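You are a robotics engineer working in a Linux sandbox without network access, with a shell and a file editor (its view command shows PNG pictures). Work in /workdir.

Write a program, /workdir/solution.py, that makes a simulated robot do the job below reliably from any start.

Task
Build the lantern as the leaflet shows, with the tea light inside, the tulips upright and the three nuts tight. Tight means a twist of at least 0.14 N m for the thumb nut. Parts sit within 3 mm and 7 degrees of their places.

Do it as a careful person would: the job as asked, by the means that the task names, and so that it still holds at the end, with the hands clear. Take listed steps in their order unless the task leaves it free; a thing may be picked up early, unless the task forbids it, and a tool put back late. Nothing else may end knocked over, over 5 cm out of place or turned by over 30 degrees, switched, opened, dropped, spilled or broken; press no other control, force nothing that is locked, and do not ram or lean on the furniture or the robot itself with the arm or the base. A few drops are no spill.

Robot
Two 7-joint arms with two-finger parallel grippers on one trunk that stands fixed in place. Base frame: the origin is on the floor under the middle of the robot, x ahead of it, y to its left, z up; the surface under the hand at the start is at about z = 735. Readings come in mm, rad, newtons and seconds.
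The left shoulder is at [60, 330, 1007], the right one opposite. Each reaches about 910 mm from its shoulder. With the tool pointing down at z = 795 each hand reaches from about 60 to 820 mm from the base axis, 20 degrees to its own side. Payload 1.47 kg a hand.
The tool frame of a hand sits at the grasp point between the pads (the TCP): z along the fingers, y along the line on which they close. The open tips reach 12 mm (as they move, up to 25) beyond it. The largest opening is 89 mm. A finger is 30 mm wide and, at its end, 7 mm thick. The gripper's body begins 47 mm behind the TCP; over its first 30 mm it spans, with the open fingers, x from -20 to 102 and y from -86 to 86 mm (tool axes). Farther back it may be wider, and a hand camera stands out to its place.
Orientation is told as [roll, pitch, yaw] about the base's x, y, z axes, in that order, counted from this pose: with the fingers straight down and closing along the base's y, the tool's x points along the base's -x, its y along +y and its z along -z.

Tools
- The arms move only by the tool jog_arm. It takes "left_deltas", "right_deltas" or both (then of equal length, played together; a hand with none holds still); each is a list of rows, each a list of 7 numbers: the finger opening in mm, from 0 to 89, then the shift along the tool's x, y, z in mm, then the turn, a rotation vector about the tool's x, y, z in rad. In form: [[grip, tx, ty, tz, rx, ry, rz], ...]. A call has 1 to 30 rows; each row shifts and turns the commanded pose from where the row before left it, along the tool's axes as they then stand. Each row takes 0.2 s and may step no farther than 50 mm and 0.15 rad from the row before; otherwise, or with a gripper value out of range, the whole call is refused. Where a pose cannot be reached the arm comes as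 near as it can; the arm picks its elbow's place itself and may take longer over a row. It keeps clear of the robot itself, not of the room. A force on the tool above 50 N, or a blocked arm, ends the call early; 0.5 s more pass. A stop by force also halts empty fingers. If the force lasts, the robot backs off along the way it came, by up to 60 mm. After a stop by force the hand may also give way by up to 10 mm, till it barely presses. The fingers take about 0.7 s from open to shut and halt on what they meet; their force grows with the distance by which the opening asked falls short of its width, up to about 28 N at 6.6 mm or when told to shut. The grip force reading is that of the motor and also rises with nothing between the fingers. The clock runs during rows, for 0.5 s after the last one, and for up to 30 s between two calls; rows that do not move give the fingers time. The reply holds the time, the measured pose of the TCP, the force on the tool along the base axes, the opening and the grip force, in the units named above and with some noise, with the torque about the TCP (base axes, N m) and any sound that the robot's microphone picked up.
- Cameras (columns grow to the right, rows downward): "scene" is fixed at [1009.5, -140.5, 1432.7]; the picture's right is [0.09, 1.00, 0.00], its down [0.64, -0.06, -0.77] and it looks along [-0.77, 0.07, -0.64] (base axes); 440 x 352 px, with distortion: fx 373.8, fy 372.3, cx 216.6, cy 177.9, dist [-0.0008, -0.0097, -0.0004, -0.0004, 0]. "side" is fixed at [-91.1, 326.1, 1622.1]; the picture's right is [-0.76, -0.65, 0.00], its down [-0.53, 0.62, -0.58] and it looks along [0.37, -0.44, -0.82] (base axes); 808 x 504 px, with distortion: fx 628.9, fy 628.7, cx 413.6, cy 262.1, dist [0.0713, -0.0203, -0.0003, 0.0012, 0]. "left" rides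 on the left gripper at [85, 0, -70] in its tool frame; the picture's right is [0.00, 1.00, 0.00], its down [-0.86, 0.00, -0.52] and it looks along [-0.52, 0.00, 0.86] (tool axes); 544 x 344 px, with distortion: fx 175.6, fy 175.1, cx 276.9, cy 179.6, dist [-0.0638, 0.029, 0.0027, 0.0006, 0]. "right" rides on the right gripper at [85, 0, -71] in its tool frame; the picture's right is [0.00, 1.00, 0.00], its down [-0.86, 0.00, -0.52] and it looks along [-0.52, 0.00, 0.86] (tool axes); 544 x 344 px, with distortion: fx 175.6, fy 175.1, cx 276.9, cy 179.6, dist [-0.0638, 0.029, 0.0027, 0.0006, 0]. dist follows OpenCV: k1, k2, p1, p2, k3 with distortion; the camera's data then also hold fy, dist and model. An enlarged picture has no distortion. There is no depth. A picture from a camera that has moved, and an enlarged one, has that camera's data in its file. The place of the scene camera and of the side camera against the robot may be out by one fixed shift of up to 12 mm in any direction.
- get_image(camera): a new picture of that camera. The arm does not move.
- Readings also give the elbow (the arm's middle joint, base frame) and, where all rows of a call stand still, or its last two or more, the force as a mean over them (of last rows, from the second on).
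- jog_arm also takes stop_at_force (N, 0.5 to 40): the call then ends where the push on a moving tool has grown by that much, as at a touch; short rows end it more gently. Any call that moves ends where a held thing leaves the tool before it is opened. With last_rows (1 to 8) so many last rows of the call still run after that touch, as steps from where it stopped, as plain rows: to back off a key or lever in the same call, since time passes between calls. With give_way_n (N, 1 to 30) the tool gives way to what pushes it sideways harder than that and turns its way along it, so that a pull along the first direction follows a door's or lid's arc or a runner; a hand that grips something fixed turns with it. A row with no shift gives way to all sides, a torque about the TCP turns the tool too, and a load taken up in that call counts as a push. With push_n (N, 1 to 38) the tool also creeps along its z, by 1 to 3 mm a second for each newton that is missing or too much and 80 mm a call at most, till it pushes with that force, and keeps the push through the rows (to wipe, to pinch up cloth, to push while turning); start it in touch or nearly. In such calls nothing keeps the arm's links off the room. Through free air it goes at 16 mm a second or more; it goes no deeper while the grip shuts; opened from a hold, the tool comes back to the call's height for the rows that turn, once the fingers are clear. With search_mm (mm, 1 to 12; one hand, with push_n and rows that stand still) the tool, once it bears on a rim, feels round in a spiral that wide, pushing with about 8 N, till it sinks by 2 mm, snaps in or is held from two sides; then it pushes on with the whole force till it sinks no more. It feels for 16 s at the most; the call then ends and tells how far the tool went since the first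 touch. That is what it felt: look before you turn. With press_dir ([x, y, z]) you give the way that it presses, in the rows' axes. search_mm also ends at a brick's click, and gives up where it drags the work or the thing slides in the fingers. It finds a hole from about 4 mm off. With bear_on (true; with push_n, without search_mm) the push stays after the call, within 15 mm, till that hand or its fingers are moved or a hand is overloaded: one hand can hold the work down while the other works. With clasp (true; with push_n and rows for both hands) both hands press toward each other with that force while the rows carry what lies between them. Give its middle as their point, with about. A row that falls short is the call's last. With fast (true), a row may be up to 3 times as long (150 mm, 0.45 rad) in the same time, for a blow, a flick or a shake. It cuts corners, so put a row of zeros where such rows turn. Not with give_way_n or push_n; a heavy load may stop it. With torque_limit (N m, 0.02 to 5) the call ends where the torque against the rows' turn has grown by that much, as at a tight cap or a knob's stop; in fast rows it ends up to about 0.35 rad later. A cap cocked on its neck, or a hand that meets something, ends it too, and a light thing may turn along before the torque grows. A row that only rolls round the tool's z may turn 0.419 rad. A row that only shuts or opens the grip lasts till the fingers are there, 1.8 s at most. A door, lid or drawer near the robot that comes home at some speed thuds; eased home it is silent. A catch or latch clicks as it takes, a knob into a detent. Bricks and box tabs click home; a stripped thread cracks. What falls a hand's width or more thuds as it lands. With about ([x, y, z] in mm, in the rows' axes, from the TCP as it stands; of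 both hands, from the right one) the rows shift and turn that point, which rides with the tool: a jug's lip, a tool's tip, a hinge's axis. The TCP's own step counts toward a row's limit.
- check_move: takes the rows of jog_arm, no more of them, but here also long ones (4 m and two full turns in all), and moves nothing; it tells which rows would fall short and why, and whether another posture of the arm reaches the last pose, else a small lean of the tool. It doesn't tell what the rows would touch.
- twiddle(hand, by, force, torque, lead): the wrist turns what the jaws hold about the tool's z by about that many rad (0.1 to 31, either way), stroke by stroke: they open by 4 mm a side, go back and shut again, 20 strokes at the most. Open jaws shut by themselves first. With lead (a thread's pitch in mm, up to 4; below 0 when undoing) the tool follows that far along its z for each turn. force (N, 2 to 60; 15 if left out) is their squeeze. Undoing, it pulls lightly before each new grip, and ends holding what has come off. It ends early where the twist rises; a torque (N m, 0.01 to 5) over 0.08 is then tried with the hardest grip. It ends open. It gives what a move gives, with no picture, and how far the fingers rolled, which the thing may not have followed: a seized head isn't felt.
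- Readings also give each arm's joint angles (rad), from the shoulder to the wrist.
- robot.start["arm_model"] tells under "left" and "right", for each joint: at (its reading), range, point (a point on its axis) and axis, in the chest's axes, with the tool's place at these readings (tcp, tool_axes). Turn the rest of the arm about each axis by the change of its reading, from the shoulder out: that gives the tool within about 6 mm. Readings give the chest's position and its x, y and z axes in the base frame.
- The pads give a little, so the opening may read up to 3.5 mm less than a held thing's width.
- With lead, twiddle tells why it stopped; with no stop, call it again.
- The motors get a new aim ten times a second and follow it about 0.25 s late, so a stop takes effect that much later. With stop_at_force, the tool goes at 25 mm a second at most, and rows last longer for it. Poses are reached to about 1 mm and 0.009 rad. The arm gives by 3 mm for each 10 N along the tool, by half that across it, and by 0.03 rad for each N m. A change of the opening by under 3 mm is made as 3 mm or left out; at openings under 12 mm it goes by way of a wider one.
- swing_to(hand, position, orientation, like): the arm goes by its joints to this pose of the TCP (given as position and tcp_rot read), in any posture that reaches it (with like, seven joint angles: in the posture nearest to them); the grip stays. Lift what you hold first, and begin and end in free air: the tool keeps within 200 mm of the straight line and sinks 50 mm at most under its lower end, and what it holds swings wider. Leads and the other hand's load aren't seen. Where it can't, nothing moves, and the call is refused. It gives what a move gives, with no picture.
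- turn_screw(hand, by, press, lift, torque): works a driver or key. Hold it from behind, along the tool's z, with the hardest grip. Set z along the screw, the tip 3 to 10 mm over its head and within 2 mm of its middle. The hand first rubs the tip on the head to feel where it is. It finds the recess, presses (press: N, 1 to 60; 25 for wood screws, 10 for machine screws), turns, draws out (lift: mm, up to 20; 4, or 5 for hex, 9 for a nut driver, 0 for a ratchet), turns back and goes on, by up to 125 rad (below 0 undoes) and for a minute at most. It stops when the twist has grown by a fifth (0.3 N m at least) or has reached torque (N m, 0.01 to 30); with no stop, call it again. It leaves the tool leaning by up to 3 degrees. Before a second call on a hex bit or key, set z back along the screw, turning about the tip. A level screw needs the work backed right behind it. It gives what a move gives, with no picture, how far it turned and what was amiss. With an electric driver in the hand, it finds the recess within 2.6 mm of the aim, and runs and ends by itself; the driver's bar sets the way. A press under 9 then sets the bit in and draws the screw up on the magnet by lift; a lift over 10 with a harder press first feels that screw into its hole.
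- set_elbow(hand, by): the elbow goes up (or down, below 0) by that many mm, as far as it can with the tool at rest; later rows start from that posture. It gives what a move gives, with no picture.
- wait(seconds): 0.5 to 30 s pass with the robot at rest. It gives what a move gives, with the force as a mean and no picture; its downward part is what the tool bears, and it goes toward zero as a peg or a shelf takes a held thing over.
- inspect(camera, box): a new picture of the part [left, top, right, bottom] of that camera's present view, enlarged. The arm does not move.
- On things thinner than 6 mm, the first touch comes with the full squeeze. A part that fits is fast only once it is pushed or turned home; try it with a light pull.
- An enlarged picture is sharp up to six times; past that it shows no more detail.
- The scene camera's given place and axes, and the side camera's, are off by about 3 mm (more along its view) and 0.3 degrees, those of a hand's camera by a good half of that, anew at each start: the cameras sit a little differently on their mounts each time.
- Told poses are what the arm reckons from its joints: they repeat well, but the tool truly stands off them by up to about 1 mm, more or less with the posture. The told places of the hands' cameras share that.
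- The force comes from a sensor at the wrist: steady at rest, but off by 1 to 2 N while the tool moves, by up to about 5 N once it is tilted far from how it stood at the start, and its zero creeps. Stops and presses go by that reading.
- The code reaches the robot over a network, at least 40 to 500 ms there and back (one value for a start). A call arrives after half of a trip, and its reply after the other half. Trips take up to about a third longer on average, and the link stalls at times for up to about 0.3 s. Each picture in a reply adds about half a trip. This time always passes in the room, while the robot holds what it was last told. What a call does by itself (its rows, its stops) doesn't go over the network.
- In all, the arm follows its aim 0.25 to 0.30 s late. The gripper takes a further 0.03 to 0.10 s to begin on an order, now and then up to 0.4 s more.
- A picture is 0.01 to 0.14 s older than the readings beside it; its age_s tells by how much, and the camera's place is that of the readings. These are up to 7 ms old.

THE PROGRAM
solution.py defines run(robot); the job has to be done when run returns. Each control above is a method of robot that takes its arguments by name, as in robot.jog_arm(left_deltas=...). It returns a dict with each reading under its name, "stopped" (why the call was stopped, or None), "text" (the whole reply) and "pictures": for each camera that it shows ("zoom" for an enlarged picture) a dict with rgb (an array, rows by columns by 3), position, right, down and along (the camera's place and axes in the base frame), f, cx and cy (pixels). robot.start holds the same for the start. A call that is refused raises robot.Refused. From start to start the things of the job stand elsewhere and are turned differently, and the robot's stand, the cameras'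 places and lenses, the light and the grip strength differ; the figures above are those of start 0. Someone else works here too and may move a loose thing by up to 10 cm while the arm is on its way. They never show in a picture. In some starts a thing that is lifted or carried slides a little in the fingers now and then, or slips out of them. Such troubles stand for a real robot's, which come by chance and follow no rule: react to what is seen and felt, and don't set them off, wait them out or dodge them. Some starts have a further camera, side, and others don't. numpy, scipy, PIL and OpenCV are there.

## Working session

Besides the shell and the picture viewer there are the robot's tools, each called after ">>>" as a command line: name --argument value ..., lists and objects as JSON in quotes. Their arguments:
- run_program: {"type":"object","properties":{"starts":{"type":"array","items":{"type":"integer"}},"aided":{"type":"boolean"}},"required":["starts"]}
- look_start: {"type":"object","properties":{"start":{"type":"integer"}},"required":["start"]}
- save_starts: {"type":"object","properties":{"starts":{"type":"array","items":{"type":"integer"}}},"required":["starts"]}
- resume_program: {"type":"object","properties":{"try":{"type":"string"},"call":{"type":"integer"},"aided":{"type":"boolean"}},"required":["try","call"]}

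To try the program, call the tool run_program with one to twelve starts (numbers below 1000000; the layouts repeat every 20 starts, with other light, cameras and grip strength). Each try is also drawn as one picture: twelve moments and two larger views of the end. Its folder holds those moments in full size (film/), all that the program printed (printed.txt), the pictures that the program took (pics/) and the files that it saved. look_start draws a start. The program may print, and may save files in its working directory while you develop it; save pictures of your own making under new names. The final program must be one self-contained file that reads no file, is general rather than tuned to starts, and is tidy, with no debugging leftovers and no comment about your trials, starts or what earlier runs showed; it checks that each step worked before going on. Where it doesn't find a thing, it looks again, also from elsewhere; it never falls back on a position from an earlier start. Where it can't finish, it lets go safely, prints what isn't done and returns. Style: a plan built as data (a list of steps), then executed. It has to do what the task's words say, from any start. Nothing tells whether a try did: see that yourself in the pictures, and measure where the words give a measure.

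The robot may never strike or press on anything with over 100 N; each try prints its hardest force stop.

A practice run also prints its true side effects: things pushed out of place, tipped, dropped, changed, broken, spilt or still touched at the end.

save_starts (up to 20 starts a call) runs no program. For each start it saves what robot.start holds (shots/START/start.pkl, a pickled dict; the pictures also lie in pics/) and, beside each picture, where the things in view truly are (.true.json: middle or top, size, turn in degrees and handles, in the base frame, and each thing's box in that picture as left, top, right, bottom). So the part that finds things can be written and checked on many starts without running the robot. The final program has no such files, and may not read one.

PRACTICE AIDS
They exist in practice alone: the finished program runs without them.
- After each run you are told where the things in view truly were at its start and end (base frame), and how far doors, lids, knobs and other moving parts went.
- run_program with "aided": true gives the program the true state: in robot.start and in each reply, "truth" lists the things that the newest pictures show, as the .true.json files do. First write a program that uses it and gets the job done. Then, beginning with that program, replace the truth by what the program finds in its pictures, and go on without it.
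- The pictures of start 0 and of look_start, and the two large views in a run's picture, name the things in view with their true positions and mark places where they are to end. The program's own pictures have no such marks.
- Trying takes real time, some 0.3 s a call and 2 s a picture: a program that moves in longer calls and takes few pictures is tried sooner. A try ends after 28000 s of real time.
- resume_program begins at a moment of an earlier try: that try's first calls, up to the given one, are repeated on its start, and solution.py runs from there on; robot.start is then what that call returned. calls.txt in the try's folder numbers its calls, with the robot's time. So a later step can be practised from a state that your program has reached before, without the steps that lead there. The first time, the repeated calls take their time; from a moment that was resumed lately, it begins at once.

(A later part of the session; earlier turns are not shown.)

```bash
cd /workdir && cat src/00_head* src/10_parts* src/15_kinds* src/20_vision*
```

```text
"""Builds the tulip lantern of the leaflet with a two-armed robot.

Parts are found by colour, measured by fitting their edges in the hand
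cameras' pictures, and set in place by touch.  Lengths are in mm, poses are
4 x 4 matrices in the base frame, and a part's frame sits under its middle.
"""
from collections.abc import Callable
from contextlib import contextmanager, suppress
from copy import copy
from dataclasses import dataclass, replace
from functools import cache, cached_property
from itertools import dropwhile, product

import cv2
import numpy as np
from numpy.lib.stride_tricks import sliding_window_view
from scipy.ndimage import gaussian_filter1d
from scipy.optimize import least_squares
from scipy.spatial import ConvexHull, Delaunay
from scipy.spatial.distance import cdist
from scipy.spatial.transform import Rotation
from scipy.stats.qmc import Halton


class Trouble(Exception):
    """An attempt went wrong; the step may be tried again."""


class OutOfReach(Trouble):
    """The arm cannot go there, and has not moved."""


# ---------------------------------------------------------------- geometry

X, Y, Z = np.eye(3)
STILL = np.eye(4)
FINGERS_DOWN = np.diag([-1.0, 1.0, -1.0, 1.0])


def unit(v):
    return v / np.maximum(np.linalg.norm(v, axis=-1, keepdims=True), 1e-9)


def shift(*v):
    pose = STILL.copy()
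    pose[:3, 3] = np.hstack(v) if len(v) > 1 else v[0]
    return pose


def twist(vector):
    pose = STILL.copy()
    pose[:3, :3] = cv2.Rodrigues(np.asarray(vector, float))[0]
    return pose


def turn(axis, degrees):
    return twist(unit(np.asarray(axis, float)) * np.radians(degrees))


def attitude(pose):
    return shift(-pose[:3, 3]) @ pose


def inverse(pose):
    return np.linalg.inv(pose)


def apply(pose, points):
    return np.asarray(points, float) @ pose[:3, :3].T + pose[:3, 3]


def raised(pose, height):
    return shift(0, 0, height) @ pose


def about(point, rotation):
    return shift(point) @ rotation @ shift(-np.asarray(point, float))


def rotation_vector(pose):
    return Rotation.from_matrix(pose[:3, :3]).as_rotvec()


def distance(a, b):
    return float(np.linalg.norm(np.asarray(a, float) - b))


def angle(a, b):
    return float(np.degrees(np.arccos(np.clip(unit(a) @ unit(b), -1, 1))))


def heading(v):
    return float(np.degrees(np.arctan2(v[1], v[0])))


def direction(degrees):
    return turn(Z, degrees)[:3, 0]


def wrap(degrees, period=360):
    return (degrees + period / 2) % period - period / 2


def align(a, b):
    """The shortest rotation that takes direction a to direction b."""
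    return turn(np.cross(a, b) + 1e-8 * X, angle(a, b))


def pointing(yaw, lean=0.0):
    """Tool attitude with the fingers down; a positive lean lifts the camera."""
    return turn(Z, yaw) @ turn(Y, lean) @ FINGERS_DOWN


# ------------------------------------------------------- the robot's sizes

WIDE_OPEN = 89.0
PAD = 15.0
WRIST = 247.0
ELBOW_TUCK = 25.0
EDGE_CONTRAST = 2.0
FIT_NOISE = 0.03
FIXED = 0.01


def fingertip(opening):
    """How far the finger tips reach beyond the TCP; they swing on 55 mm links."""
    return np.sqrt(55.0 ** 2 - (opening / 2 - 8.5) ** 2) - 30.0


@cache
def gripper_boxes(opening):
    """Boxes (low, high) in the tool's frame: fingers, body and, last, the camera."""
    pad, tip = opening / 2, fingertip(opening)
    finger = [((-PAD, pad, tip - 6), (PAD, pad + 7, tip)),
              ((-16, pad, tip - 22), (16, pad + 10, tip - 6)),
              ((-16, pad, tip - 42), (16, pad + 17, tip - 22)),
              ((-13, pad + 4, -47), (13, pad + 42, tip - 42))]
    boxes = [np.sort(np.array(box, float) * [1, side, 1], 0) for box in finger for side in (1, -1)]
    return boxes + [np.array([(-22.0, -60, -77), (22, 60, -47)]),
                    np.array([(-60.0, -70, -220), (45, 70, -77)]),
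                    np.array([(20.0, -25, -130), (104, 25, -47)])]


@cache
def gripper_points(opening):
    lattice = np.array(list(product(np.linspace(0, 1, 9), (0, 1), np.linspace(0, 1, 4))))
    return np.vstack([low + lattice * (high - low) for low, high in gripper_boxes(opening)])


def clearance(tool, opening, points):
    """The least gap between the points and the gripper on its way in along its z."""
    points = apply(inverse(tool), points)
    gaps = [np.maximum(np.maximum(low - 200 * Z - points, points - high), 0)
            for low, high in gripper_boxes(opening)]
    return float(np.linalg.norm(gaps, axis=2).min(initial=99.0))


# ------------------------------------------------------------ edge models

def polygon(sides, first=0.0):
    return np.array([direction(first + 360 * k / sides)[:2] for k in range(sides)])


def rectangle(length, width):
    return np.array([(1, -1), (1, 1), (-1, 1), (-1, -1)]) * [length / 2, width / 2]


CIRCLE, HEXAGON = polygon(40), polygon(6)


def lathe(profile, section=CIRCLE):
    """Edge samples of a body whose section is scaled along a (scale, z) profile.

    The profile has the body on its left, and its two ends only give the faces
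    next to the first and last rim.  A row holds a point, its piece of edge,
    the normals of the faces that meet there, and 1 if they meet sharply.
    """
    rims = np.array([[(*(scale * corner), z) for corner in section] for scale, z in profile])
    sides = np.pad(np.roll(section, -1, 0) - section, [(0, 0), (0, 1)])
    faces = unit(np.cross(sides, np.diff(rims, axis=0)))
    lines = [(rims[k, j - 1], rims[k, j], faces[k - 1, j - 1], faces[k, j - 1])
             for k in range(1, len(rims) - 1) for j in range(len(section))]
    lines += [(rims[k, j], rims[k + 1, j], faces[k, j - 1], faces[k, j])
              for k in range(1, len(rims) - 2) for j in range(len(section))]
    rows = []
    for a, b, first, second in lines:
        count = int(np.ceil(distance(a, b) / 2.0)) if first @ second < 0.99999 else 0
        rows += [np.r_[a + (b - a) * (k + 0.5) / count, (b - a) / count, first, second,
                       first @ second < 0.9] for k in range(count)]
    return np.array(rows)


def rim(scale, z, section=CIRCLE):
    """The outline of a face that looks up, or of a hole in it."""
    edges = lathe([(scale, z - 1), (scale, z), (0, z)], section)
    edges[:, 6:9] = Z
    return edges


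def block(scale, low, high, section=CIRCLE):
    return lathe([(0, low), (scale, low), (scale, high), (0, high)], section)


def placed(pose, edges):
    vectors = edges[:, 3:12].reshape(-1, 3, 3) @ pose[:3, :3].T
    return np.hstack([apply(pose, edges[:, :3]), vectors.reshape(-1, 9), edges[:, 12:]])


def around(edges, radius, angles=range(0, 360, 60)):
    return np.vstack([placed(turn(Z, a) @ shift(radius, 0, 0), edges) for a in angles])


def both_ends(edges, height):
    return np.vstack([edges, placed(about([0, 0, height / 2], turn(X, 180)), edges)])


# --------------------------------------------------------------- the parts

@dataclass(frozen=True, eq=False)
class Hold:
    """A place to pinch a part: the pads close on the frame's origin, along its y."""

    frame: np.ndarray
    width: float
    overlap: float           # how far the finger tips reach past the origin
    leans: tuple = (0,)      # how the fingers may lean, in degrees, while they fit the part
    short: tuple = (0,)      # how far above its seat the part may be left to slide home

    @property
    def release(self):
        return min(self.width + RELEASE_ROOM, WIDE_OPEN)

    @cache
    def tool(self, lean=0):
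        """The tool's pose in the part's frame."""
        return self.frame @ pointing(0, lean) @ shift(0, 0, self.overlap - fingertip(self.width))


@dataclass(frozen=True, eq=False)
class Kind:
    """A sort of part: how it looks, how it may lie and where the fingers take it."""

    name: str
    colour: str
    edges: np.ndarray
    attitudes: list
    holds: list
    period: float = 0        # the turn that leaves it looking the same; 0 if it is round
    steady: float = 0        # the tilt from which it falls back on its foot
    reversible: bool = False
    sheet: bool = False
    holder: np.ndarray = None

    @cached_property
    def height(self):
        return float(self.edges[:, 2].max())

    @cached_property
    def middle(self):
        return Z * self.height / 2

    @cached_property
    def radius(self):
        return float(np.linalg.norm(self.edges[:, :2], axis=1).max())

    @cached_property
    def size(self):
        return float(np.linalg.norm(self.edges[:, :3] - self.middle, axis=1).max())

    @cached_property
    def spins(self):
        return turned(360, self.period or 15)

    @cached_property
    def flip(self):
        return about(self.middle, turn(Y, 180))

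    @cached_property
    def bite(self):
        """How far it can slide in the usual hold before it is lost."""
        return self.height - self.holds[0].frame[2, 3] + self.holds[0].overlap

    @cached_property
    def points(self):
        return self.edges[::1 + len(self.edges) // 150, :3]

    @cached_property
    def shell(self):
        """Points round what shows its colour; the tea light's side is a mirror."""
        return self.edges[:, :3] if self.colour != "white" else block(19, 18, 19)[:, :3]

    @cached_property
    def body(self):
        """Points spread evenly inside the shell."""
        points = self.shell.min(0) + Halton(3, scramble=False).random(600) * np.ptp(self.shell, 0)
        return points[Delaunay(self.shell).find_simplex(points) >= 0][:80]

    @cached_property
    def marks(self):
        """The edges that tell how far it has slid; a sheet is seen edge on, so its corners do."""
        if not self.sheet:
            return self.edges
        corners = self.edges[abs(self.edges[:, 4]) > 1]
        spread = [placed(shift(0, y, 0), corners) for y in np.linspace(-0.4, 0.4, 9)]
        return np.vstack([self.edges[::12], *spread])


@dataclass(eq=False)
class Part:
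    kind: Kind
    pose: np.ndarray
    merit: float = 1.0

    @property
    def middle(self):
        return apply(self.pose, self.kind.middle)

    @property
    def points(self):
        return apply(self.pose, self.kind.points)

    @property
    def upright(self):
        return angle(self.pose[:3, 2], Z) < 5

    @property
    def holder(self):
        """Points on the pin or the stand that keeps it upright."""
        held = self.upright and self.kind.holder is not None
        return apply(self.pose, self.kind.holder[::3, :3]) if held else np.zeros((0, 3))

    def contains(self, point):
        """Whether a point lies in it or within 5 mm of it; the ring holds nothing."""
        faces = ConvexHull(self.points).equations
        return self.kind is not RING and bool(np.all(faces[:, :3] @ point + faces[:, 3] < 5))

    @property
    def likes(self):
        """All the poses that leave it looking as it lies."""
        ends = UPRIGHT + [self.kind.flip] * self.kind.reversible
        return [self.pose @ end @ spin for end in ends for spin in self.kind.spins]


def turned(period, step):
    return [turn(Z, yaw) for yaw in range(0, period, step)]


def tilted(tilts, period=360, step=18):
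    return [yaw @ turn(X, tilt) for tilt in tilts for yaw in turned(period, step)]


def rod_tip(flat, chamfer):
    return lathe([(2.5, -9), (2.5, -8), (2.5, -chamfer), (flat, 0), (0, 0)], polygon(24))


def rod_top(index):
    """In the lantern's frame, the even rods are the long, threaded ones."""
    return ROD_CIRCLE * direction(60 * index) + Z * (SHORT_ROD if index % 2 else LONG_ROD)


ROD_CIRCLE, SHORT_ROD, LONG_ROD = 62.0, 105.8, 120.0
PLATE, LEDGE, PEDESTAL, POST_TOP, RING_TOP = 16.0, 19.5, 52.0, 100.0, 108.0
TIPS = [rod_tip(1.5, 1.5), rod_tip(1.0, 1.8)]
NUT_TOP = np.vstack([rim(10.1, 0), rim(2.7, 0)])
BASE = np.vstack([block(78.4, 3, PLATE, HEXAGON), block(27.6, 48, 54),
                  around(block(2.5, PLATE, LONG_ROD, polygon(16)), ROD_CIRCLE, (0, 120, 240)),
                  around(block(2.5, PLATE, SHORT_ROD, polygon(16)), ROD_CIRCLE, (60, 180, 300))])
BASE_AND_JIG = np.vstack([BASE[::5], rim(90, 8, HEXAGON)[::3]])[:, :3]

UPRIGHT, LYING = [STILL], tilted([90], 180, 10)
POST_END = np.vstack([around(rim(2.95, 84, polygon(3, 180)), 7.97),
                      rim(5.22, 84, polygon(12)), rim(3.02, 84, polygon(12))])
POST_SIDES = lathe([(9.78, -1), (9.78, 0), (9.78, 84), (9.78, 85)], polygon(12, 15))

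POST_EDGES = np.vstack([POST_SIDES[abs(POST_SIDES[:, 5]) < 0.1], POST_SIDES[::8],
                        both_ends(POST_END, 84)])

POST = Kind(
    "post", "brass", POST_EDGES, turned(60, 10) + LYING,
    [Hold(shift(0, 0, z) @ turn(Z, yaw), 18.9, 14, (0, 15) if z > 50 else ())
     for z, yaw in [(60, 30), (72, 30), (66, 0), (42, 30), (42, 0)]],
    period=60, steady=3, reversible=True, holder=block(2.6, 0, 15, polygon(4)))
BLUE_PANEL = Kind(
    "blue panel", "blue", block(1, 0, 79, rectangle(51, 2)), turned(180, 10) + LYING,
    [Hold(shift(0, 0, 55), 2, 12, (0, 15)),
     Hold(shift(0, 0, 64), 2, 8, (15, 30, 45, 60), (20, 30, 40)),
     Hold(shift(0, 0, 62) @ turn(Z, 90), 51, 4, (30, 45, 60), (32, 40, 48, 56)),
     *[Hold(shift(0, 0, z) @ turn(Z, 90), 51, 4, ()) for z in (8, 24, 40, 72)],
     *[Hold(shift(x, 0, 39.5) @ turn(X, 90) @ face, 79, 4, ())
       for x in (0, 18) for face in turned(360, 180)],
     *[Hold(shift(x, 0, z), 2, 5, ()) for x in (-18, 0, 18) for z in (7, 40, 72)]],
    period=180, steady=60, sheet=True, holder=block(1, 0, 13.5, rectangle(62, 13)))
YELLOW_PANEL = replace(BLUE_PANEL, name="yellow panel", colour="brass")
CUP = Kind(
    "cup", "brass",
    lathe([(0, 0), (21.8, 0), (22.9, 1.1), (22.9, 12), (21.1, 12), (20.1, 10.5), (20.1, 0)]),
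    UPRIGHT + tilted([12, 22, 32]) + [turn(X, 180)], [Hold(shift(0, 0, 8), 45.8, 4)], steady=45)
TEA_LIGHT = Kind(
    "tea light", "white", np.vstack([rim(19.1, 19.2, polygon(120)), block(19.1, 0, 19.2)[::7]]),
    UPRIGHT + tilted([25]), [Hold(shift(0, 0, 14), 38, 2.5)], steady=45)
RING = Kind(
    "ring", "dark",
    np.vstack([lathe([(43.8, 0), (76.1, 0), (76.1, 8), (43.8, 8), (43.8, 0), (76.1, 0)], HEXAGON),
               both_ends(around(rim(3.05, 8), ROD_CIRCLE), 8)]),
    turned(60, 3), [Hold(shift(0, 52, 5) @ face, 28, 3.5) for face in turned(360, 180)],
    period=60, steady=45, reversible=True)
NUT = Kind(
    "nut", "brass", np.vstack([block(10.1, 0, 12), both_ends(rim(2.7, 12), 12)]),
    UPRIGHT + tilted([30, 60], 360, 30) + LYING,
    [Hold(shift(0, 0, 6), 20, 3, (0, 15, 30)),
     *[Hold(shift(0, 0, 6) @ turn(X, quarter), 12, 3, ()) for quarter in (90, -90)]],
    steady=35)
ROOF = Kind(
    "roof", "blue", np.vstack([rim(47.1, 8.5), rim(15.1, 48.2), block(36, 0, 6)[:120:20]]),
    UPRIGHT + tilted([8, 16]), [Hold(shift(0, 0, 47), 30, 10, (0, 15))], steady=30)

KINDS = {CUP: 1, TEA_LIGHT: 1, POST: 6, BLUE_PANEL: 3, YELLOW_PANEL: 3, RING: 1, NUT: 3, ROOF: 1}

TABLE, BOARD_THICKNESS, TABLE_MARGIN = 735.0, 12.0, 150.0
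BOARD_GREEN = np.array([72.0, 92.0, 76.0])
CRUISE, CARRY = 55.0, 30.0


# ------------------------------------------------------------------ vision
< truncated lines 425-513 >
...AT, spot) > 0.06)
            & (light > 0.7),
            "green": (abs(hue - 135) < 35) & (depth > 0.12) & (light > 0.15),
            "brass": (abs(hue - 66) < 29) & (depth > 0.3) | (abs(hue - 30) < 15) & (depth > 0.6),
            "blue": (abs(hue - 222) < 28) & (depth > 0.3) & (light > 0.12),
            "white": cv2.dilate(np.uint8((depth < 0.2) & (light > 0.55) & even), np.ones((2, 2))),
            "dark": ((abs(hue - 135) > 50) | (depth < 0.08)) & (depth < 0.35) & (light < 0.45)}
        for colour, mask in masks.items():
            masks[colour] = cv2.medianBlur(np.uint8(mask), 3 if colour == "white" else 5)
        for outline in patches(masks["blue"]):
            cv2.fillConvexPoly(masks["blue"], cv2.convexHull(outline), 1)
        masks["blue"] &= ~masks["green"]
        for colour in ("brass", "blue", "dark"):
            cv2.drawContours(masks[colour], patches(masks[colour]), -1, 1, cv2.FILLED)
        return masks

    def gather_evidence(self):
        """Per colour and pixel: up to 1 for a new part's being there, down to -1 against it."""
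        masks = self.masks
        signs = {"brass": np.maximum(masks["brass"], masks["glint"] / 2), "blue": masks["blue"],
                 "white": masks["white"], "dark": masks["dark"]}
        for colour, sign in signs.items():
            evidence = np.where(sign > 0, sign, -0.4 - 0.6 * masks["green"])
            self.evidence[colour] = np.pad(np.float32(evidence)[1:-1, 1:-1], 1)

    def silhouette(self, points, margin=0):
        outline = np.int32(np.rint(hull(np.clip(self.project(points), -5000, 5000))))
        mask = cv2.fillConvexPoly(np.zeros(self.rgb.shape[:2], np.uint8), outline, 1)
        return cv2.polylines(mask, [outline], True, 1, 1 + 2 * margin) > 0

    def explain(self, colour, points):
        """Strikes out the pixels that a known thing accounts for."""
        inside = self.silhouette(points, 2)
        for shade, evidence in self.evidence.items():
            evidence[inside & ((evidence < 1) | (shade == colour))] = -0.12

    def weigh(self, colour, points):
        """Pixels for and against a thing, all of its pixels, and the colour's share round it."""
        evidence = self.evidence[colour]
        inside = evidence[self.silhouette(points)]
        fringe = evidence[self.silhouette(points, 5) & ~self.silhouette(points, 2)]
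        spill = fringe.clip(0).sum() / max(len(fringe), 1)
        return np.sum(inside > 0), -inside[inside < 0].sum(), len(inside), spill

    def outline(self, edges, pose, count):
        """Evenly spread points on the visible edges, their pixels and normals."""
        rays = apply(inverse(pose), self.eye) - edges[:, 0:3]
        first, second = ((edges[:, k:k + 3] * rays).sum(1) > 0 for k in (6, 9))
        edges = edges[np.where(edges[:, 12] > 0, first | second, first ^ second)]
        edges = edges[self.shows(apply(pose, edges[:, 0:3]))]
        points = apply(pose, edges[:, 0:3])
        uv = self.project(points)
        along = self.project(points + edges[:, 3:6] @ pose[:3, :3].T) - uv
        if len(points) > count:
            run = np.cumsum(np.linalg.norm(along, axis=1))
            pick = np.searchsorted(run, (np.arange(count) + 0.5) * run[-1] / count)
            points, uv, along = points[pick], uv[pick], along[pick]
        return points, uv, unit(along[:, ::-1] * [1, -1])

    def edge_offsets(self, uv, normals, reach):
        """How far along each normal the picture has an edge, and how clearly."""
        span = int(reach) + 4
        steps = np.arange(-span, span + 1)
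        lines = uv[:, None] + steps[:, None] * normals[:, None]
        along = (normals[:, ::-1] * [1, -1])[:, None]
        strips = np.array([sample(self.rgb, lines + k * along) for k in (-2, -1, 0, 1, 2)])
        across = np.linalg.norm(gaussian_filter1d(strips.mean(0), 1.0, 1, order=1), axis=2)
        slant = np.linalg.norm(gaussian_filter1d(strips[3:].mean(0) - strips[:2].mean(0), 1.0, 1),
                               axis=2) / 3
        left, mid, right = across[:, :-2], across[:, 1:-1], across[:, 2:]
        steps = steps[1:-1]
        peak = (mid >= left) & (mid > right) & (np.abs(steps) <= reach)
        strength = np.maximum(mid - slant[:, 1:-1], 0) * peak
        best = np.argmax(np.sqrt(strength) * np.exp(-(steps / reach) ** 2), 1)
        a, b, c, strength = (v[np.arange(len(uv)), best] for v in (left, mid, right, strength))
        fine = np.clip(0.5 * (a - c) / np.minimum(a - 2 * b + c, -1e-6), -0.5, 0.5)
        return steps[best] + fine, strength ** 2 / (strength ** 2 + EDGE_CONTRAST ** 2)

    def edge_field(self, scale):
        """Edge directions (doubled angles) of the picture shrunk by a scale."""
        small = cv2.resize(self.rgb, None, fx=scale, fy=scale, interpolation=cv2.INTER_AREA)
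        small = cv2.GaussianBlur(small, (0, 0), 0.7)
        gx, gy = (cv2.Scharr(small, cv2.CV_32F, k, 1 - k) / 32 for k in (1, 0))
        xx, yy, xy = (gx * gx).sum(2), (gy * gy).sum(2), (gx * gy).sum(2)
        energy = 0.5 * (xx + yy + cv2.dilate(xx + yy, np.ones((3, 3))))
        return np.stack([xx - yy, 2 * xy]) / (energy + (1.5 * EDGE_CONTRAST) ** 2)


def best(fits, count=None):
    """The best of some (score, pose) pairs, or a list of the best few."""
    ranked = sorted(fits, key=lambda fit: -fit[0])
    return ranked[:count] if count else ranked[0]


def sweep(view, edges, poses, middle, reach, grain):
    """Slides each pose over the picture to where it fits best; gives (score, pose) pairs."""
    centres = [apply(pose, middle) for pose in poses]
    density = view.pixels_per_mm(np.mean(centres, 0))
    scale = min(1.0, 1 / (density * grain))
    span = max(1, int(reach * density * scale))
    padded = np.pad(view.edge_field(scale), [(0, 0), (span, span + 2), (span, span + 2)])
    windows = sliding_window_view(padded, (2 * span + 1, 2 * span + 1), (1, 2))
    found = []
    for pose, centre in zip(poses, centres):
        _, uv, n = view.outline(edges, pose, 160)
        u, v = np.rint((uv + 0.5) * scale - 0.5).astype(int).T
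        doubled = np.float32([n[:, 0] ** 2 - n[:, 1] ** 2, 2 * n[:, 0] * n[:, 1]])
        scores = np.tensordot(doubled, windows[:, v, u], 2) / max(len(uv), 20)
        row, column = np.unravel_index(scores.argmax(), scores.shape)
        pixel = view.project(centre) + np.array([column - span, row - span]) / scale
        found.append((float(scores.max()), shift(view.on_level(pixel, centre[2]) - centre) @ pose))
    return found


def crossing(views, sightings):
    """The point nearest to the rays from the cameras through the sightings."""
    rays = [unit(point - view.eye) for view, point in zip(views, sightings)]
    across = [1.001 * np.eye(3) - np.outer(ray, ray) for ray in rays]
    return np.linalg.solve(sum(across), sum(a @ point for a, point in zip(across, sightings)))


def edge_equations(view, edges, pose, reach):
    """Per edge point: place, direction and size of its misfit (mm), and weight."""
    points, uv, normals = view.outline(edges, pose, 400)
    if len(points) < 10:
        return np.zeros((0, 3)), np.zeros((0, 3)), np.zeros(0), np.zeros(0)
    slope = np.stack([((view.project(points + 0.1 * axis) - uv) * normals).sum(1) / 0.1
                      for axis in (X, Y, Z)], 1)
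    density = np.linalg.norm(slope, axis=1)
    reach = max(2.0, reach * np.median(density))
    offsets, clarity = view.edge_offsets(uv, normals, reach)
    weights = clarity / (1 + (2.5 * offsets / reach) ** 2) ** 2
    return points, unit(slope), offsets / density, weights / len(points)


def refine(views, edges, pose, middle, freedom, axes=STILL, reach=2.0):
    """Fits a pose to the edges in the views; gives (share of edges met, pose).

    freedom tells how far the pose may well be off, along (mm) and about
    (degrees) the given axes.
    """
    sigma = np.r_[freedom[:3], np.radians(freedom[3:])]
    frame, moved, score = axes[:3, :3], np.zeros(6), 0.0
    for window in np.geomspace(reach, 0.5, 8).tolist() + [0.5] * 3:
        centre = apply(pose, middle)
        normal, pull, score = np.diag(sigma ** -2), -moved / sigma ** 2, 0.0
        for view in views:
            points, ways, misfit, weights = edge_equations(view, edges, pose, window)
            rows = np.hstack([ways @ frame, np.cross(points - centre, ways) @ frame])
            weighted = rows.T * weights / FIT_NOISE ** 2
            normal, pull = normal + weighted @ rows, pull + weighted @ misfit
            score += weights.sum() / len(views)
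        step = np.linalg.solve(normal, pull)
        moved += step
        pose = shift(frame @ step[:3]) @ about(centre, twist(frame @ step[3:])) @ pose
    return score, pose


def match(views, kind, guesses, reach, grain):
    slid = [sweep(view, kind.edges, guesses, kind.middle, reach, grain) for view in views]
    fits = []
    for pairs in sorted(zip(*slid), key=lambda pairs: -sum(score for score, _ in pairs))[:5]:
        middles = [apply(pose, kind.middle) for _, pose in pairs]
        pose = shift(crossing(views, middles) - middles[0]) @ pairs[0][1]
        freedom = [5, 5, 5, 10, 10, 10 if kind.period else FIXED]
        fits.append(refine(views, kind.edges, pose, kind.middle, freedom, pose, 2 * grain))
    return best(fits)


def locate(views, kind, guesses, reach):
    """Finds a part near one of the guessed poses in views from two sides: (score, pose)."""
    fit = match(views, kind, guesses, reach, 0.4 + kind.size / 80)
    tips = np.arange(-2, 3) / kind.size
    rolls = np.arange(-1, 2) / kind.radius if kind.period else [0]
    for step in (4.5, 2.5, 1.2):
        nudged = [fit[1] @ about(kind.middle, twist(step * np.array(nudge)))
                  for nudge in product(tips, tips, rolls)]
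        fit = best([fit, match(views, kind, nudged, 2 + step, 0.2 + step / 8)])
    return fit


def locate_held(view, kind, pose, hold):
    """Finds a held part that may have slid down or sagged between the pads: (score, pose)."""
    pivot = (pose @ hold.frame)[:3, 3]
    x, y, _ = (apply(pose, kind.middle) - pivot) @ view.tool[:3, :3]
    sag = 30 if abs(x) > 6 else 8 if abs(y) > 6 else 0
    axis = 0 if abs(y) > 6 else 1
    edges = kind.marks if hold is kind.holds[0] else kind.edges
    slides = np.arange(-4, kind.height - hold.frame[2, 3] + hold.overlap, 0.7)
    guesses = [raised(about(pivot, turn(view.tool[:3, axis], tip)) @ pose, -slide)
               for slide, tip in product(slides, np.arange(-sag, sag + 0.1, 1.0))]
    freedom = [0.5, 0.5, 2, 0.3, 0.3, 2 if kind.period else FIXED]
    freedom[3 + axis] += sag / 10
    return best(refine([view], edges, guess, kind.middle, freedom, view.tool, 0.8)
                for _, guess in best(sweep(view, edges, guesses, kind.middle, 1.2, 0.4), 4))


def cover(views, kind, seeds):
    """The pose in which a part covers most of its colour, found by trial and error."""
    chance, count = np.random.default_rng(0), 1500
    spots, turns = chance.choice(seeds, count), Rotation.random(count, chance)
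    for step in np.geomspace(0.4, 0.02, 16):
        spots = spots + chance.normal(0, 0.6 * step * kind.size, (count, 3))
        turns = Rotation.from_rotvec(chance.normal(0, step, (count, 3))) * turns
        points = (kind.body - kind.middle) @ turns.inv().as_matrix() + spots[:, None]
        scores = np.minimum(points[..., 2].min(1) - TABLE, 0) * 10
        for view in views:
            uv = view.project(points)
            spread = (uv - uv.mean(1, keepdims=True)) / view.pixels_per_mm(seeds[0])
            area = np.sqrt(abs(np.linalg.det(spread.swapaxes(1, 2) @ spread))) / uv.shape[1]
            scores += area * sample(view.evidence[kind.colour], uv).mean(1)
        fittest = np.repeat(np.argsort(-scores)[:count // 6], 6)
        spots, turns = spots[fittest], turns[fittest]
    return shift(spots[0]) @ twist(turns[0].as_rotvec()) @ shift(-kind.middle)


def colour_share(views, kind, pose):
    """How much of a part's outline is filled with its colour, and how much of its fringe."""
    counts = [view.weigh(kind.colour, apply(pose, kind.shell)) for view in views]
    pro, con, _, spill = np.mean(counts, 0)
    return pro / (pro + con + 10), spill


def lies_there(view, part):
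    """Whether a part still shows where it was measured."""
    kind = part.kind
    view.gather_evidence()
    score, pose = refine([view], kind.edges, part.pose, kind.middle, [2, 2, 0.5, 1, 1, 1])
    share, _ = colour_share([view], kind, pose)
    log('last look', score, share, apply(pose, kind.middle) - part.middle, keep=(kind.name, part.pose))
    return score * share ** 2 > 0.11 and distance(apply(pose, kind.middle), part.middle) < 3.5


def tulip_up(views, kind, pose):
    """A panel's pose, turned so that the green leaves are at its foot."""
    def green(pose):
        leaves = apply(pose, list(product((-11, -9, -7, 7, 9, 11), [0], range(18, 29, 2))))
        rgb = np.vstack([sample(view.rgb, view.project(leaves[None]))[0] for view in views]) + 5
        return np.mean(rgb[:, 1] / rgb.sum(1))

    return max(pose, pose @ kind.flip, key=green)


def countersink_down(views, pose):
    """A nut's pose, turned so that the countersink, where the thread starts, is at its foot."""
    def countersunk(pose):
        signs = []
        for view in views:
            circles = [apply(pose, rim(radius, 0)[:, :3]) for radius in (3.25, 4.5)]
            inner, outer = sample(view.rgb, view.project(circles)) + 5
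            contrast = np.median(np.linalg.norm(inner - outer, axis=1)) / outer.mean()
            facing = unit(pose[:3, 3] - view.eye) @ pose[:3, 2]
            signs.append(max(facing, 0) * (contrast - 0.3))
        return sum(signs)

    return max(pose, pose @ NUT.flip, key=countersunk)


def fit_shift(centre, points, views, sightings):
    """The small shift and turn that bring the points to where they show, or None."""
    eyes = np.array([view.eye for view in views])
    rays = unit(sightings - eyes)

    def change(x):
        return shift(x[:3]) @ about(centre, turn(Z, x[3]))

    def errors(x):
        misses = np.cross(rays, apply(change(x), points) - eyes)
        return np.r_[misses.ravel() / 0.2, x / [2, 2, 1, 1.2]]

    fit = least_squares(errors, np.zeros(4))
    log('register', len(points), fit.x, abs(fit.fun[:-4]).max() * 0.2)
    return change(fit.x) if abs(fit.fun).max() < 3.5 else None


def fit_mount(views, sightings):
    """The camera's error on its mount, and the true place of a point seen in all views."""
    rays = [unit(apply(inverse(view.pose), point)) for view, point in zip(views, sightings)]

    def errors(x):
        mount = shift(x[3:6]) @ twist(x[6:] / 1000)
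        misses = [np.cross(ray, apply(inverse(view.told @ mount), x[:3]))
                  for view, ray in zip(views, rays)]
        return np.r_[np.ravel(misses) / 0.15, x[3:6] / 1.5, x[6:] / 3.0]

    x = least_squares(errors, np.r_[sightings[0], np.zeros(6)], loss="soft_l1", f_scale=2.0).x
    return shift(x[3:6]) @ twist(x[6:] / 1000), x[:3]
```

```bash
cd /workdir && sed -n 1,95p src/20_vision.py; cat src/25_bench.py
```

```text
# ------------------------------------------------------------------ vision

def sample(image, uv):
    uv = np.asarray(uv, np.float32)
    return cv2.remap(image, uv[..., 0], uv[..., 1], cv2.INTER_LINEAR,
                     borderMode=cv2.BORDER_REPLICATE)


def hull(points):
    return cv2.convexHull(np.float32(points).reshape(-1, 2))[:, 0]


def patches(mask):
    """The outlines of a mask's patches, leaving out holes and specks."""
    contours, _ = cv2.findContours(np.uint8(mask), cv2.RETR_LIST, cv2.CHAIN_APPROX_SIMPLE)
    return [contour for contour in contours if cv2.contourArea(contour, oriented=True) < -25]


def likeness(a, b):
    """The share that the convex hulls of two sets of pixels have in common."""
    a, b = hull(a), hull(b)
    common = max(cv2.intersectConvexConvex(a, b)[0], 0.0)
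    return common / max(cv2.contourArea(a) + cv2.contourArea(b) - common, 1.0)


class View:
    """One picture with its camera; hand cameras also know the fingers in it."""

    def __init__(self, picture, tool=None, opening=None, mount=STILL):
        self.rgb = np.asarray(picture["rgb"], np.float32)
        self.focal = np.array([picture["f"], picture.get("fy", picture["f"])])
        self.middle = np.array([picture["cx"], picture["cy"]]) - 0.5
        self.lens = np.asarray(picture.get("dist", np.zeros(5)), float)
        axes = np.column_stack([picture[k] for k in ("right", "down", "along")])
        self.told = shift(picture["position"]) @ twist(rotation_vector(axes))
        self.pose = self.told @ mount
        self.tool, self.opening = tool, opening
        self.evidence = {}

    @property
    def eye(self):
        return self.pose[:3, 3]

    def project(self, points):
        p = (np.asarray(points, float) - self.eye) @ self.pose[:3, :3]
        x, y = np.moveaxis(p[..., :2] / np.maximum(p[..., 2:], 1.0), -1, 0)
        k1, k2, p1, p2, k3 = self.lens
        r2 = np.minimum(x * x + y * y, 9.0)
        radial = 1 + r2 * (k1 + r2 * (k2 + r2 * k3))
        bent = np.stack([x * radial + 2 * p1 * x * y + p2 * (r2 + 2 * x * x),
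                         y * radial + 2 * p2 * x * y + p1 * (r2 + 2 * y * y)], -1)
        return bent * self.focal + self.middle

    def on_level(self, pixel, z):
        """Where the ray through a pixel meets the height z."""
        seen = ((np.asarray(pixel, float) - self.middle) / self.focal).reshape(1, 1, 2)
        ray = self.pose[:3, :3] @ np.append(cv2.undistortPoints(seen, np.eye(3), self.lens), 1)
        return self.eye + ray * (z - self.eye[2]) / ray[2]

    def pixels_per_mm(self, point):
        return self.focal[0] / max((point - self.eye) @ self.pose[:3, 2], 1.0)

    def shows(self, points):
        """Which points lie in the picture and not behind the gripper."""
        uv = self.project(points)
        shown = np.all((uv > 3) & (uv < np.array(self.rgb.shape[1::-1]) - 4), -1)
        if self.tool is not None:
            eye = apply(inverse(self.tool), self.eye)
            rays = apply(inverse(self.tool), points) - eye + 1e-9
            for low, high in gripper_boxes(self.opening)[:-1]:
                a, b = (low - eye) / rays, (high - eye) / rays
                enter, leave = np.minimum(a, b).max(-1), np.maximum(a, b).min(-1)
                shown &= (enter > leave) | (enter > 1) | (leave < 0)
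        return shown

    @cached_property
    def masks(self):
        """Where the picture has each colour; the board's green tells the light."""
        def shades(rgb):
            return cv2.split(cv2.cvtColor(np.float32(rgb / 255), cv2.COLOR_RGB2HSV))

        smooth = cv2.GaussianBlur(self.rgb, (0, 0), 0.8)
        hue, depth, light = shades(smooth)
        green = (abs(hue - 135) < 50) & (abs(depth - 0.26) < 0.14) & (light > 0.1)
        if green.mean() > 0.05:
            hue, depth, light = shades(smooth * BOARD_GREEN / np.median(smooth[green], 0))
        even = cv2.morphologyEx(light, cv2.MORPH_GRADIENT, np.ones((3, 3))) < 0.08
        spot = np.ones([int(26 * self.focal[0] / (self.eye[2] - TABLE))] * 2)
        masks = {
            "glint": (depth < 0.3) & (cv2.morphologyEx(light, cv2.MORPH_TOPHAT, spot) > 0.06)
            & (light > 0.7),
            "green": (abs(hue - 135) < 35) & (depth > 0.12) & (light > 0.15),
            "brass": (abs(hue - 66) < 29) & (depth > 0.3) | (abs(hue - 30) < 15) & (depth > 0.6),
            "blue": (abs(hue - 222) < 28) & (depth > 0.3) & (light > 0.12),
            "white": cv2.dilate(np.uint8((depth < 0.2) & (light > 0.55) & even), np.ones((2, 2))),
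# --------------------------------------------------------------- the bench

class Bench:
    """What is known of the board and of the things on and beside it."""

    def __init__(self):
        self.top = TABLE + BOARD_THICKNESS
        self.board, self.half = None, None
        self.lantern = None
        self.seated = []     # in the lantern's frame
        self.loose, self.holders, self.refuted = [], [], []

    @property
    def fitted(self):
        return [Part(part.kind, self.lantern @ part.pose) for part in self.seated]

    @property
    def landmarks(self):
        """(point, possible shapes) for the tip of each long rod, or for the nut on it."""
        tops = [apply(part.pose, NUT.height * Z) for part in self.seated if part.kind is NUT]
        tips = [tip for tip in map(rod_top, (0, 2, 4))
                if all(distance(tip, top) > NUT.height for top in tops)]
        return [(tip, TIPS) for tip in tips] + [(top, [NUT_TOP]) for top in tops]

    @property
    def skyline(self):
        """The height of the lantern's top as it stands."""
        return max([self.top + LONG_ROD] + [part.points[:, 2].max() for part in self.fitted])

    def seat(self, part):
        """Notes a part as fitted, in the stead of any that was noted there."""
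        self.seated = [other for other in self.seated if other.kind is not part.kind
                       or distance(other.middle, part.middle) > 20] + [part]

    def lifted(self, kind, pose):
        """The pose, raised till the part clears all that stands on the board."""
        lowest = apply(pose, kind.points)[:, 2].min()
        return raised(pose, max(0, self.skyline + max(CARRY, kind.bite) - lowest))

    def aloft(self, tool):
        """The tool's pose, raised till the empty fingers clear all that stands on the board."""
        return raised(tool, max(0, self.skyline + CRUISE - tool[2, 3]))

    def find_board(self, views):
        """Fits a rectangle round the green in the views, with its x across and away."""
        corners = []
        for view in views:
            green = [hull(outline) for outline in patches(view.masks["green"])]
            largest = max(map(cv2.contourArea, green), default=0)
            corners += [view.on_level(pixel, self.top)[:2] for outline in green
                        if cv2.contourArea(outline) > 0.08 * largest for pixel in outline]
        if not corners:
            raise Trouble("the board is not to be seen")
        centre, sides, yaw = cv2.minAreaRect(np.float32(corners))
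        self.board = shift(centre, self.top) @ turn(Z, wrap(yaw + 90 * (sides[0] > sides[1]), 180))
        self.half = np.sort(sides) / 2

    def overhang(self, points):
        """How far the points lie outside the board; below 0 on it."""
        return (abs(apply(inverse(self.board), points)[..., :2]) - self.half).max(-1)

    def across(self, point):
        """How far a point lies to the left of the board's middle."""
        return apply(inverse(self.board), point)[1]

    def ground(self, points, margin=0.0):
        return self.top - BOARD_THICKNESS * (self.overhang(points) > margin)

    def rested(self, kind, stance, view, pixel):
        """The pose of a part that lies in this stance with its middle seen at a pixel."""
        stance = stance @ shift(-kind.middle)
        points = apply(stance, kind.edges[:, :3])
        spot = view.on_level(pixel, self.top - points[:, 2].min())
        height = (self.ground(spot + points, -4.0) - points[:, 2]).max()
        return shift(view.on_level(pixel, height)) @ stance

    def recognise(self, view, outline, kind):
        """The poses in which a part that lies as usual would make this patch of colour."""
        pixel, fits = cv2.minAreaRect(outline)[0], []
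        for upright in (True, False):
            poses = [self.rested(kind, stance, view, pixel) for stance in kind.attitudes
                     if (stance[2, 2] > 0.999) == upright]
            alike = [(likeness(outline, view.project(apply(pose, kind.shell))), pose)
                     for pose in poses]
            alike = [(share, pose) for share, pose in best(alike, 30) if share > 0.25]
            if alike:
                shares, poses = zip(*alike)
                slid = sweep(view, kind.edges, poses, kind.middle, 5 + kind.size / 4, 1.0)
                scores, poses = zip(*slid)
                fits.append(poses[np.argmax(np.multiply(shares, scores))])
        return fits

    def search(self, views, view, outline, kind):
        """The pose in which a part that lies anyhow would make this patch of colour."""
        pixel = cv2.minAreaRect(outline)[0]
        seeds = [view.on_level(pixel, self.top + height) for height in range(0, 130, 10)]
        views = [other for other in views if other.shows(seeds[2])]
        return [locate(views, kind, [cover(views, kind, seeds)], 6)[1]] if len(views) > 1 else []

    def scan(self, view, kind):
        """The places where the edges of an upright, round part show best, whatever its colour."""
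        steps = [np.arange(-half - TABLE_MARGIN, half + TABLE_MARGIN, 30) for half in self.half]
        spots = filter(self.within_bounds, apply(self.board, list(product(*steps, [0]))))
        poses = [shift(spot[:2], self.ground(spot)) for spot in spots if view.shows(spot)]
        fits = sweep(view, kind.edges, poses, kind.middle, 20, 1.0) if poses else []
        whole = [(score, pose) for score, pose in fits if view.shows(apply(pose, kind.body)).all()]
        return [pose for _, pose in best(whole, 10)]

    def judge(self, views, kind, pose):
        """A supposed part, with how well its edges and its colour show in the views."""
        views = [view for view in views if view.shows(apply(pose, kind.body)).mean() > 0.7]
        if not views:
            return Part(kind, pose, 0)
        freedom = [3, 3, 1, 1, 1, 3 if kind.period else FIXED]
        score, pose = refine(views, kind.edges, pose, kind.middle, freedom, reach=3.0)
        share, spill = colour_share(views, kind, pose)
        doubts = sum(other.kind is kind and distance(other.middle, apply(pose, kind.middle)) < 15
                     for other in self.refuted)
        return Part(kind, pose, score * (1 - spill) * share ** 2 * 0.6 ** doubts)

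    def is_new(self, views, part):
        """Whether a part shows where no known one does, and can lie there."""
        counts = [view.weigh(part.kind.colour, apply(part.pose, part.kind.shell)) for view in views]
        return (self.bears(part) and not any(other.contains(part.middle) for other in self.loose)
                and any(pro > 0.4 * size for pro, _, size, _ in counts))

    def clues(self, views, kind):
        """The unexplained patches of a kind's colour and about its size, the largest first."""
        found = []
        for view in views:
            for outline in patches(view.evidence[kind.colour] > 0):
                spot = view.on_level(cv2.minAreaRect(outline)[0], self.top + 15)
                share = cv2.contourArea(outline) / (kind.size * view.pixels_per_mm(spot)) ** 2
                if 0.1 < share < 5 and self.within_bounds(spot):
                    found.append((share, (view, outline)))
        return [clue for _, clue in best(found, 99)]

    def discount(self, views, parts):
        """Strikes the base and some known parts out of the views."""
        for view in views:
            view.gather_evidence()
            view.explain("dark", apply(self.lantern, BASE[BASE[:, 2] < 20, :3]))
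            for part in parts:
                view.explain(part.kind.colour, part.points)

    def pinpoint(self, views, part):
        """Fits a part to close views of where it was thought to lie; tells whether it is there."""
        def merit(fit):
            return fit[0] * colour_share(views, kind, fit[1])[0] ** 2

        kind = part.kind
        self.discount(views, [other for other in self.loose + self.fitted if other.upright
                              and distance(other.middle, part.middle) > 0.5 * kind.size])
        guesses = [shift(part.middle) @ stance @ shift(-kind.middle) for stance in kind.attitudes]
        reach = 8 + kind.size / 3
        fits = [locate(views, kind, [pose for pose in guesses if pose[2, 2] > 0.999], reach)]
        if merit(fits[0]) < 0.3 or fits[0][1][2, 2] < 0.99 or not part.upright:
            fits.append(locate(views, kind, [part.pose] + guesses, reach))
            fits += [locate(views, kind, [cover(views, kind, [part.middle + up * Z])], 8)
                     for up in (0, 15)]
        score, pose = max(fits, key=merit)
        share, _ = colour_share(views, kind, pose)
        if kind.sheet:
            pose = tulip_up(views, kind, pose)
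        elif kind is NUT:
            pose = countersink_down(views, pose)
        elif kind.reversible and pose[2, 2] < 0:
            pose = pose @ kind.flip
        found = self.settled(Part(kind, pose))
        log('measure', kind.name, score, share, pose, 'moved', found.middle - part.middle, true_offset(kind, found.pose), keep=(kind.name, part.pose, pose))
        if score < 0.28 or share < 0.45 or not self.bears(found):
            return False
        part.pose = found.pose
        return True

    def settled(self, part):
        """The part, made level if it stands or lies nearly so."""
        kind, pose = part.kind, part.pose
        face, floor = pose[:3, 1] * np.sign(pose[2, 1]), self.ground(part.middle)
        if angle(pose[:3, 2], Z) < (1.5 if kind is RING else 7 if kind.sheet else 5):
            pivot = (pose @ kind.holds[0].frame)[:3, 3]
            pose = about(pivot, align(pose[:3, 2], Z)) @ pose
        elif kind.sheet and angle(face, Z) < 10 and part.middle[2] < floor + 4:
            pose = about(part.middle, align(face, Z)) @ pose
            pose = raised(pose, floor + 1 - part.middle[2])
        elif not kind.period:
            pose = pose @ turn(Z, heading(pose[2, :2]))
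        elif kind is POST and part.middle[2] < floor + 12:
            pose = pose @ turn(Z, wrap(heading(pose[2, :2]), 30))
        return Part(kind, pose)

    def take_stock(self, views):
        """Finds the loose parts in the views: the plain ones first, fallen ones last."""
        self.discount(views, self.fitted)
        supposed, self.loose = [self.judge(views, part.kind, part.pose) for part in self.loose], []
        for least in (0.25, 0.18, 0.08):
            for kind in filter(self.lacks, KINDS):
                clues = self.clues(views, kind)
                poses = [pose for clue in clues for pose in self.recognise(*clue, kind)]
                if least < 0.2:
                    for clue in clues[:5]:
                        poses += self.search(views, *clue, kind)
                elif not kind.period:
                    poses += [pose for view in views for pose in self.scan(view, kind)]
                supposed += [self.judge(views, kind, pose) for pose in poses]
            for part in sorted(supposed, key=lambda part: -part.merit):
                if part.merit > least and self.lacks(part.kind) and self.is_new(views, part):
                    self.loose.append(part)
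                    for view in views:
                        view.explain(part.kind.colour, part.points)
        return supposed  #DEV

    def bears(self, part):
        """Whether a loose part could rest where it is, on the bench or on the lantern."""
        highest = LONG_ROD + 10 if self.on_lantern(part) else 20
        return (self.within_bounds(part.middle) and -8 < self.headroom(part.points, -4.0) < highest
                and not any(other.contains(part.middle) for other in self.fitted))

    def lacks(self, kind):
        return sum(part.kind is kind for part in self.loose + self.fitted) < KINDS[kind]

    def confirm(self, part):
        """Forgets whatever else was thought to lie where this part is."""
        self.loose[:] = [other for other in self.loose
                         if other is part or not part.contains(other.middle)]

    def on_lantern(self, part):
        return distance(part.middle[:2], self.lantern[:2, 3]) < 100

    def within_bounds(self, point):
        x, y, _ = apply(inverse(self.board), point)
        return -self.half[0] - 55 < x < self.half[0] + 25 and abs(y) < self.half[1] + TABLE_MARGIN

    def obstacles(self, part, near, strays=True):
        """Points on all that stands near a place, but for the given part."""
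        leaflet = [(self.half[0] + 3 + 0.6 * max(0, z - 30), y, z)
                   for z in range(0, 240, 15) for y in range(-300, 400, 15)]
        others = [other for other in self.loose
                  if other is not part and (strays or not self.on_lantern(other))]
        points = np.vstack([apply(self.lantern, BASE_AND_JIG), apply(self.board, leaflet),
                            *(other.points for other in others + self.fitted if other is not part),
                            *(other.holder for other in others), *self.holders])
        return points[np.linalg.norm(points - near, axis=1) < 330]

    def free_spot(self, part, shoulder):
        """A roomy place on the board, near the part and handy for an arm."""
        def worth(spot):
            obstacles = self.obstacles(part, spot)
            gaps = np.linalg.norm((obstacles - spot)[:, :2], axis=1) - (obstacles - spot)[:, 2] / 4
            room = min(gaps.min(initial=999), 25 - self.overhang(spot), size + 70)
            stretch = max(0.0, abs(distance(spot[:2], shoulder[:2]) - 450) - 130)
            return room - distance(spot, part.middle) / 20 - stretch / 2

        size = part.kind.size
        steps = [np.arange(size + 5 - half, half - size, 20) for half in self.half]
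        return max(apply(self.board, list(product(*steps, [0]))), key=worth)

    def headroom(self, points, margin=2.0):
        return float((points[:, 2] - self.ground(points, margin)).min())
```

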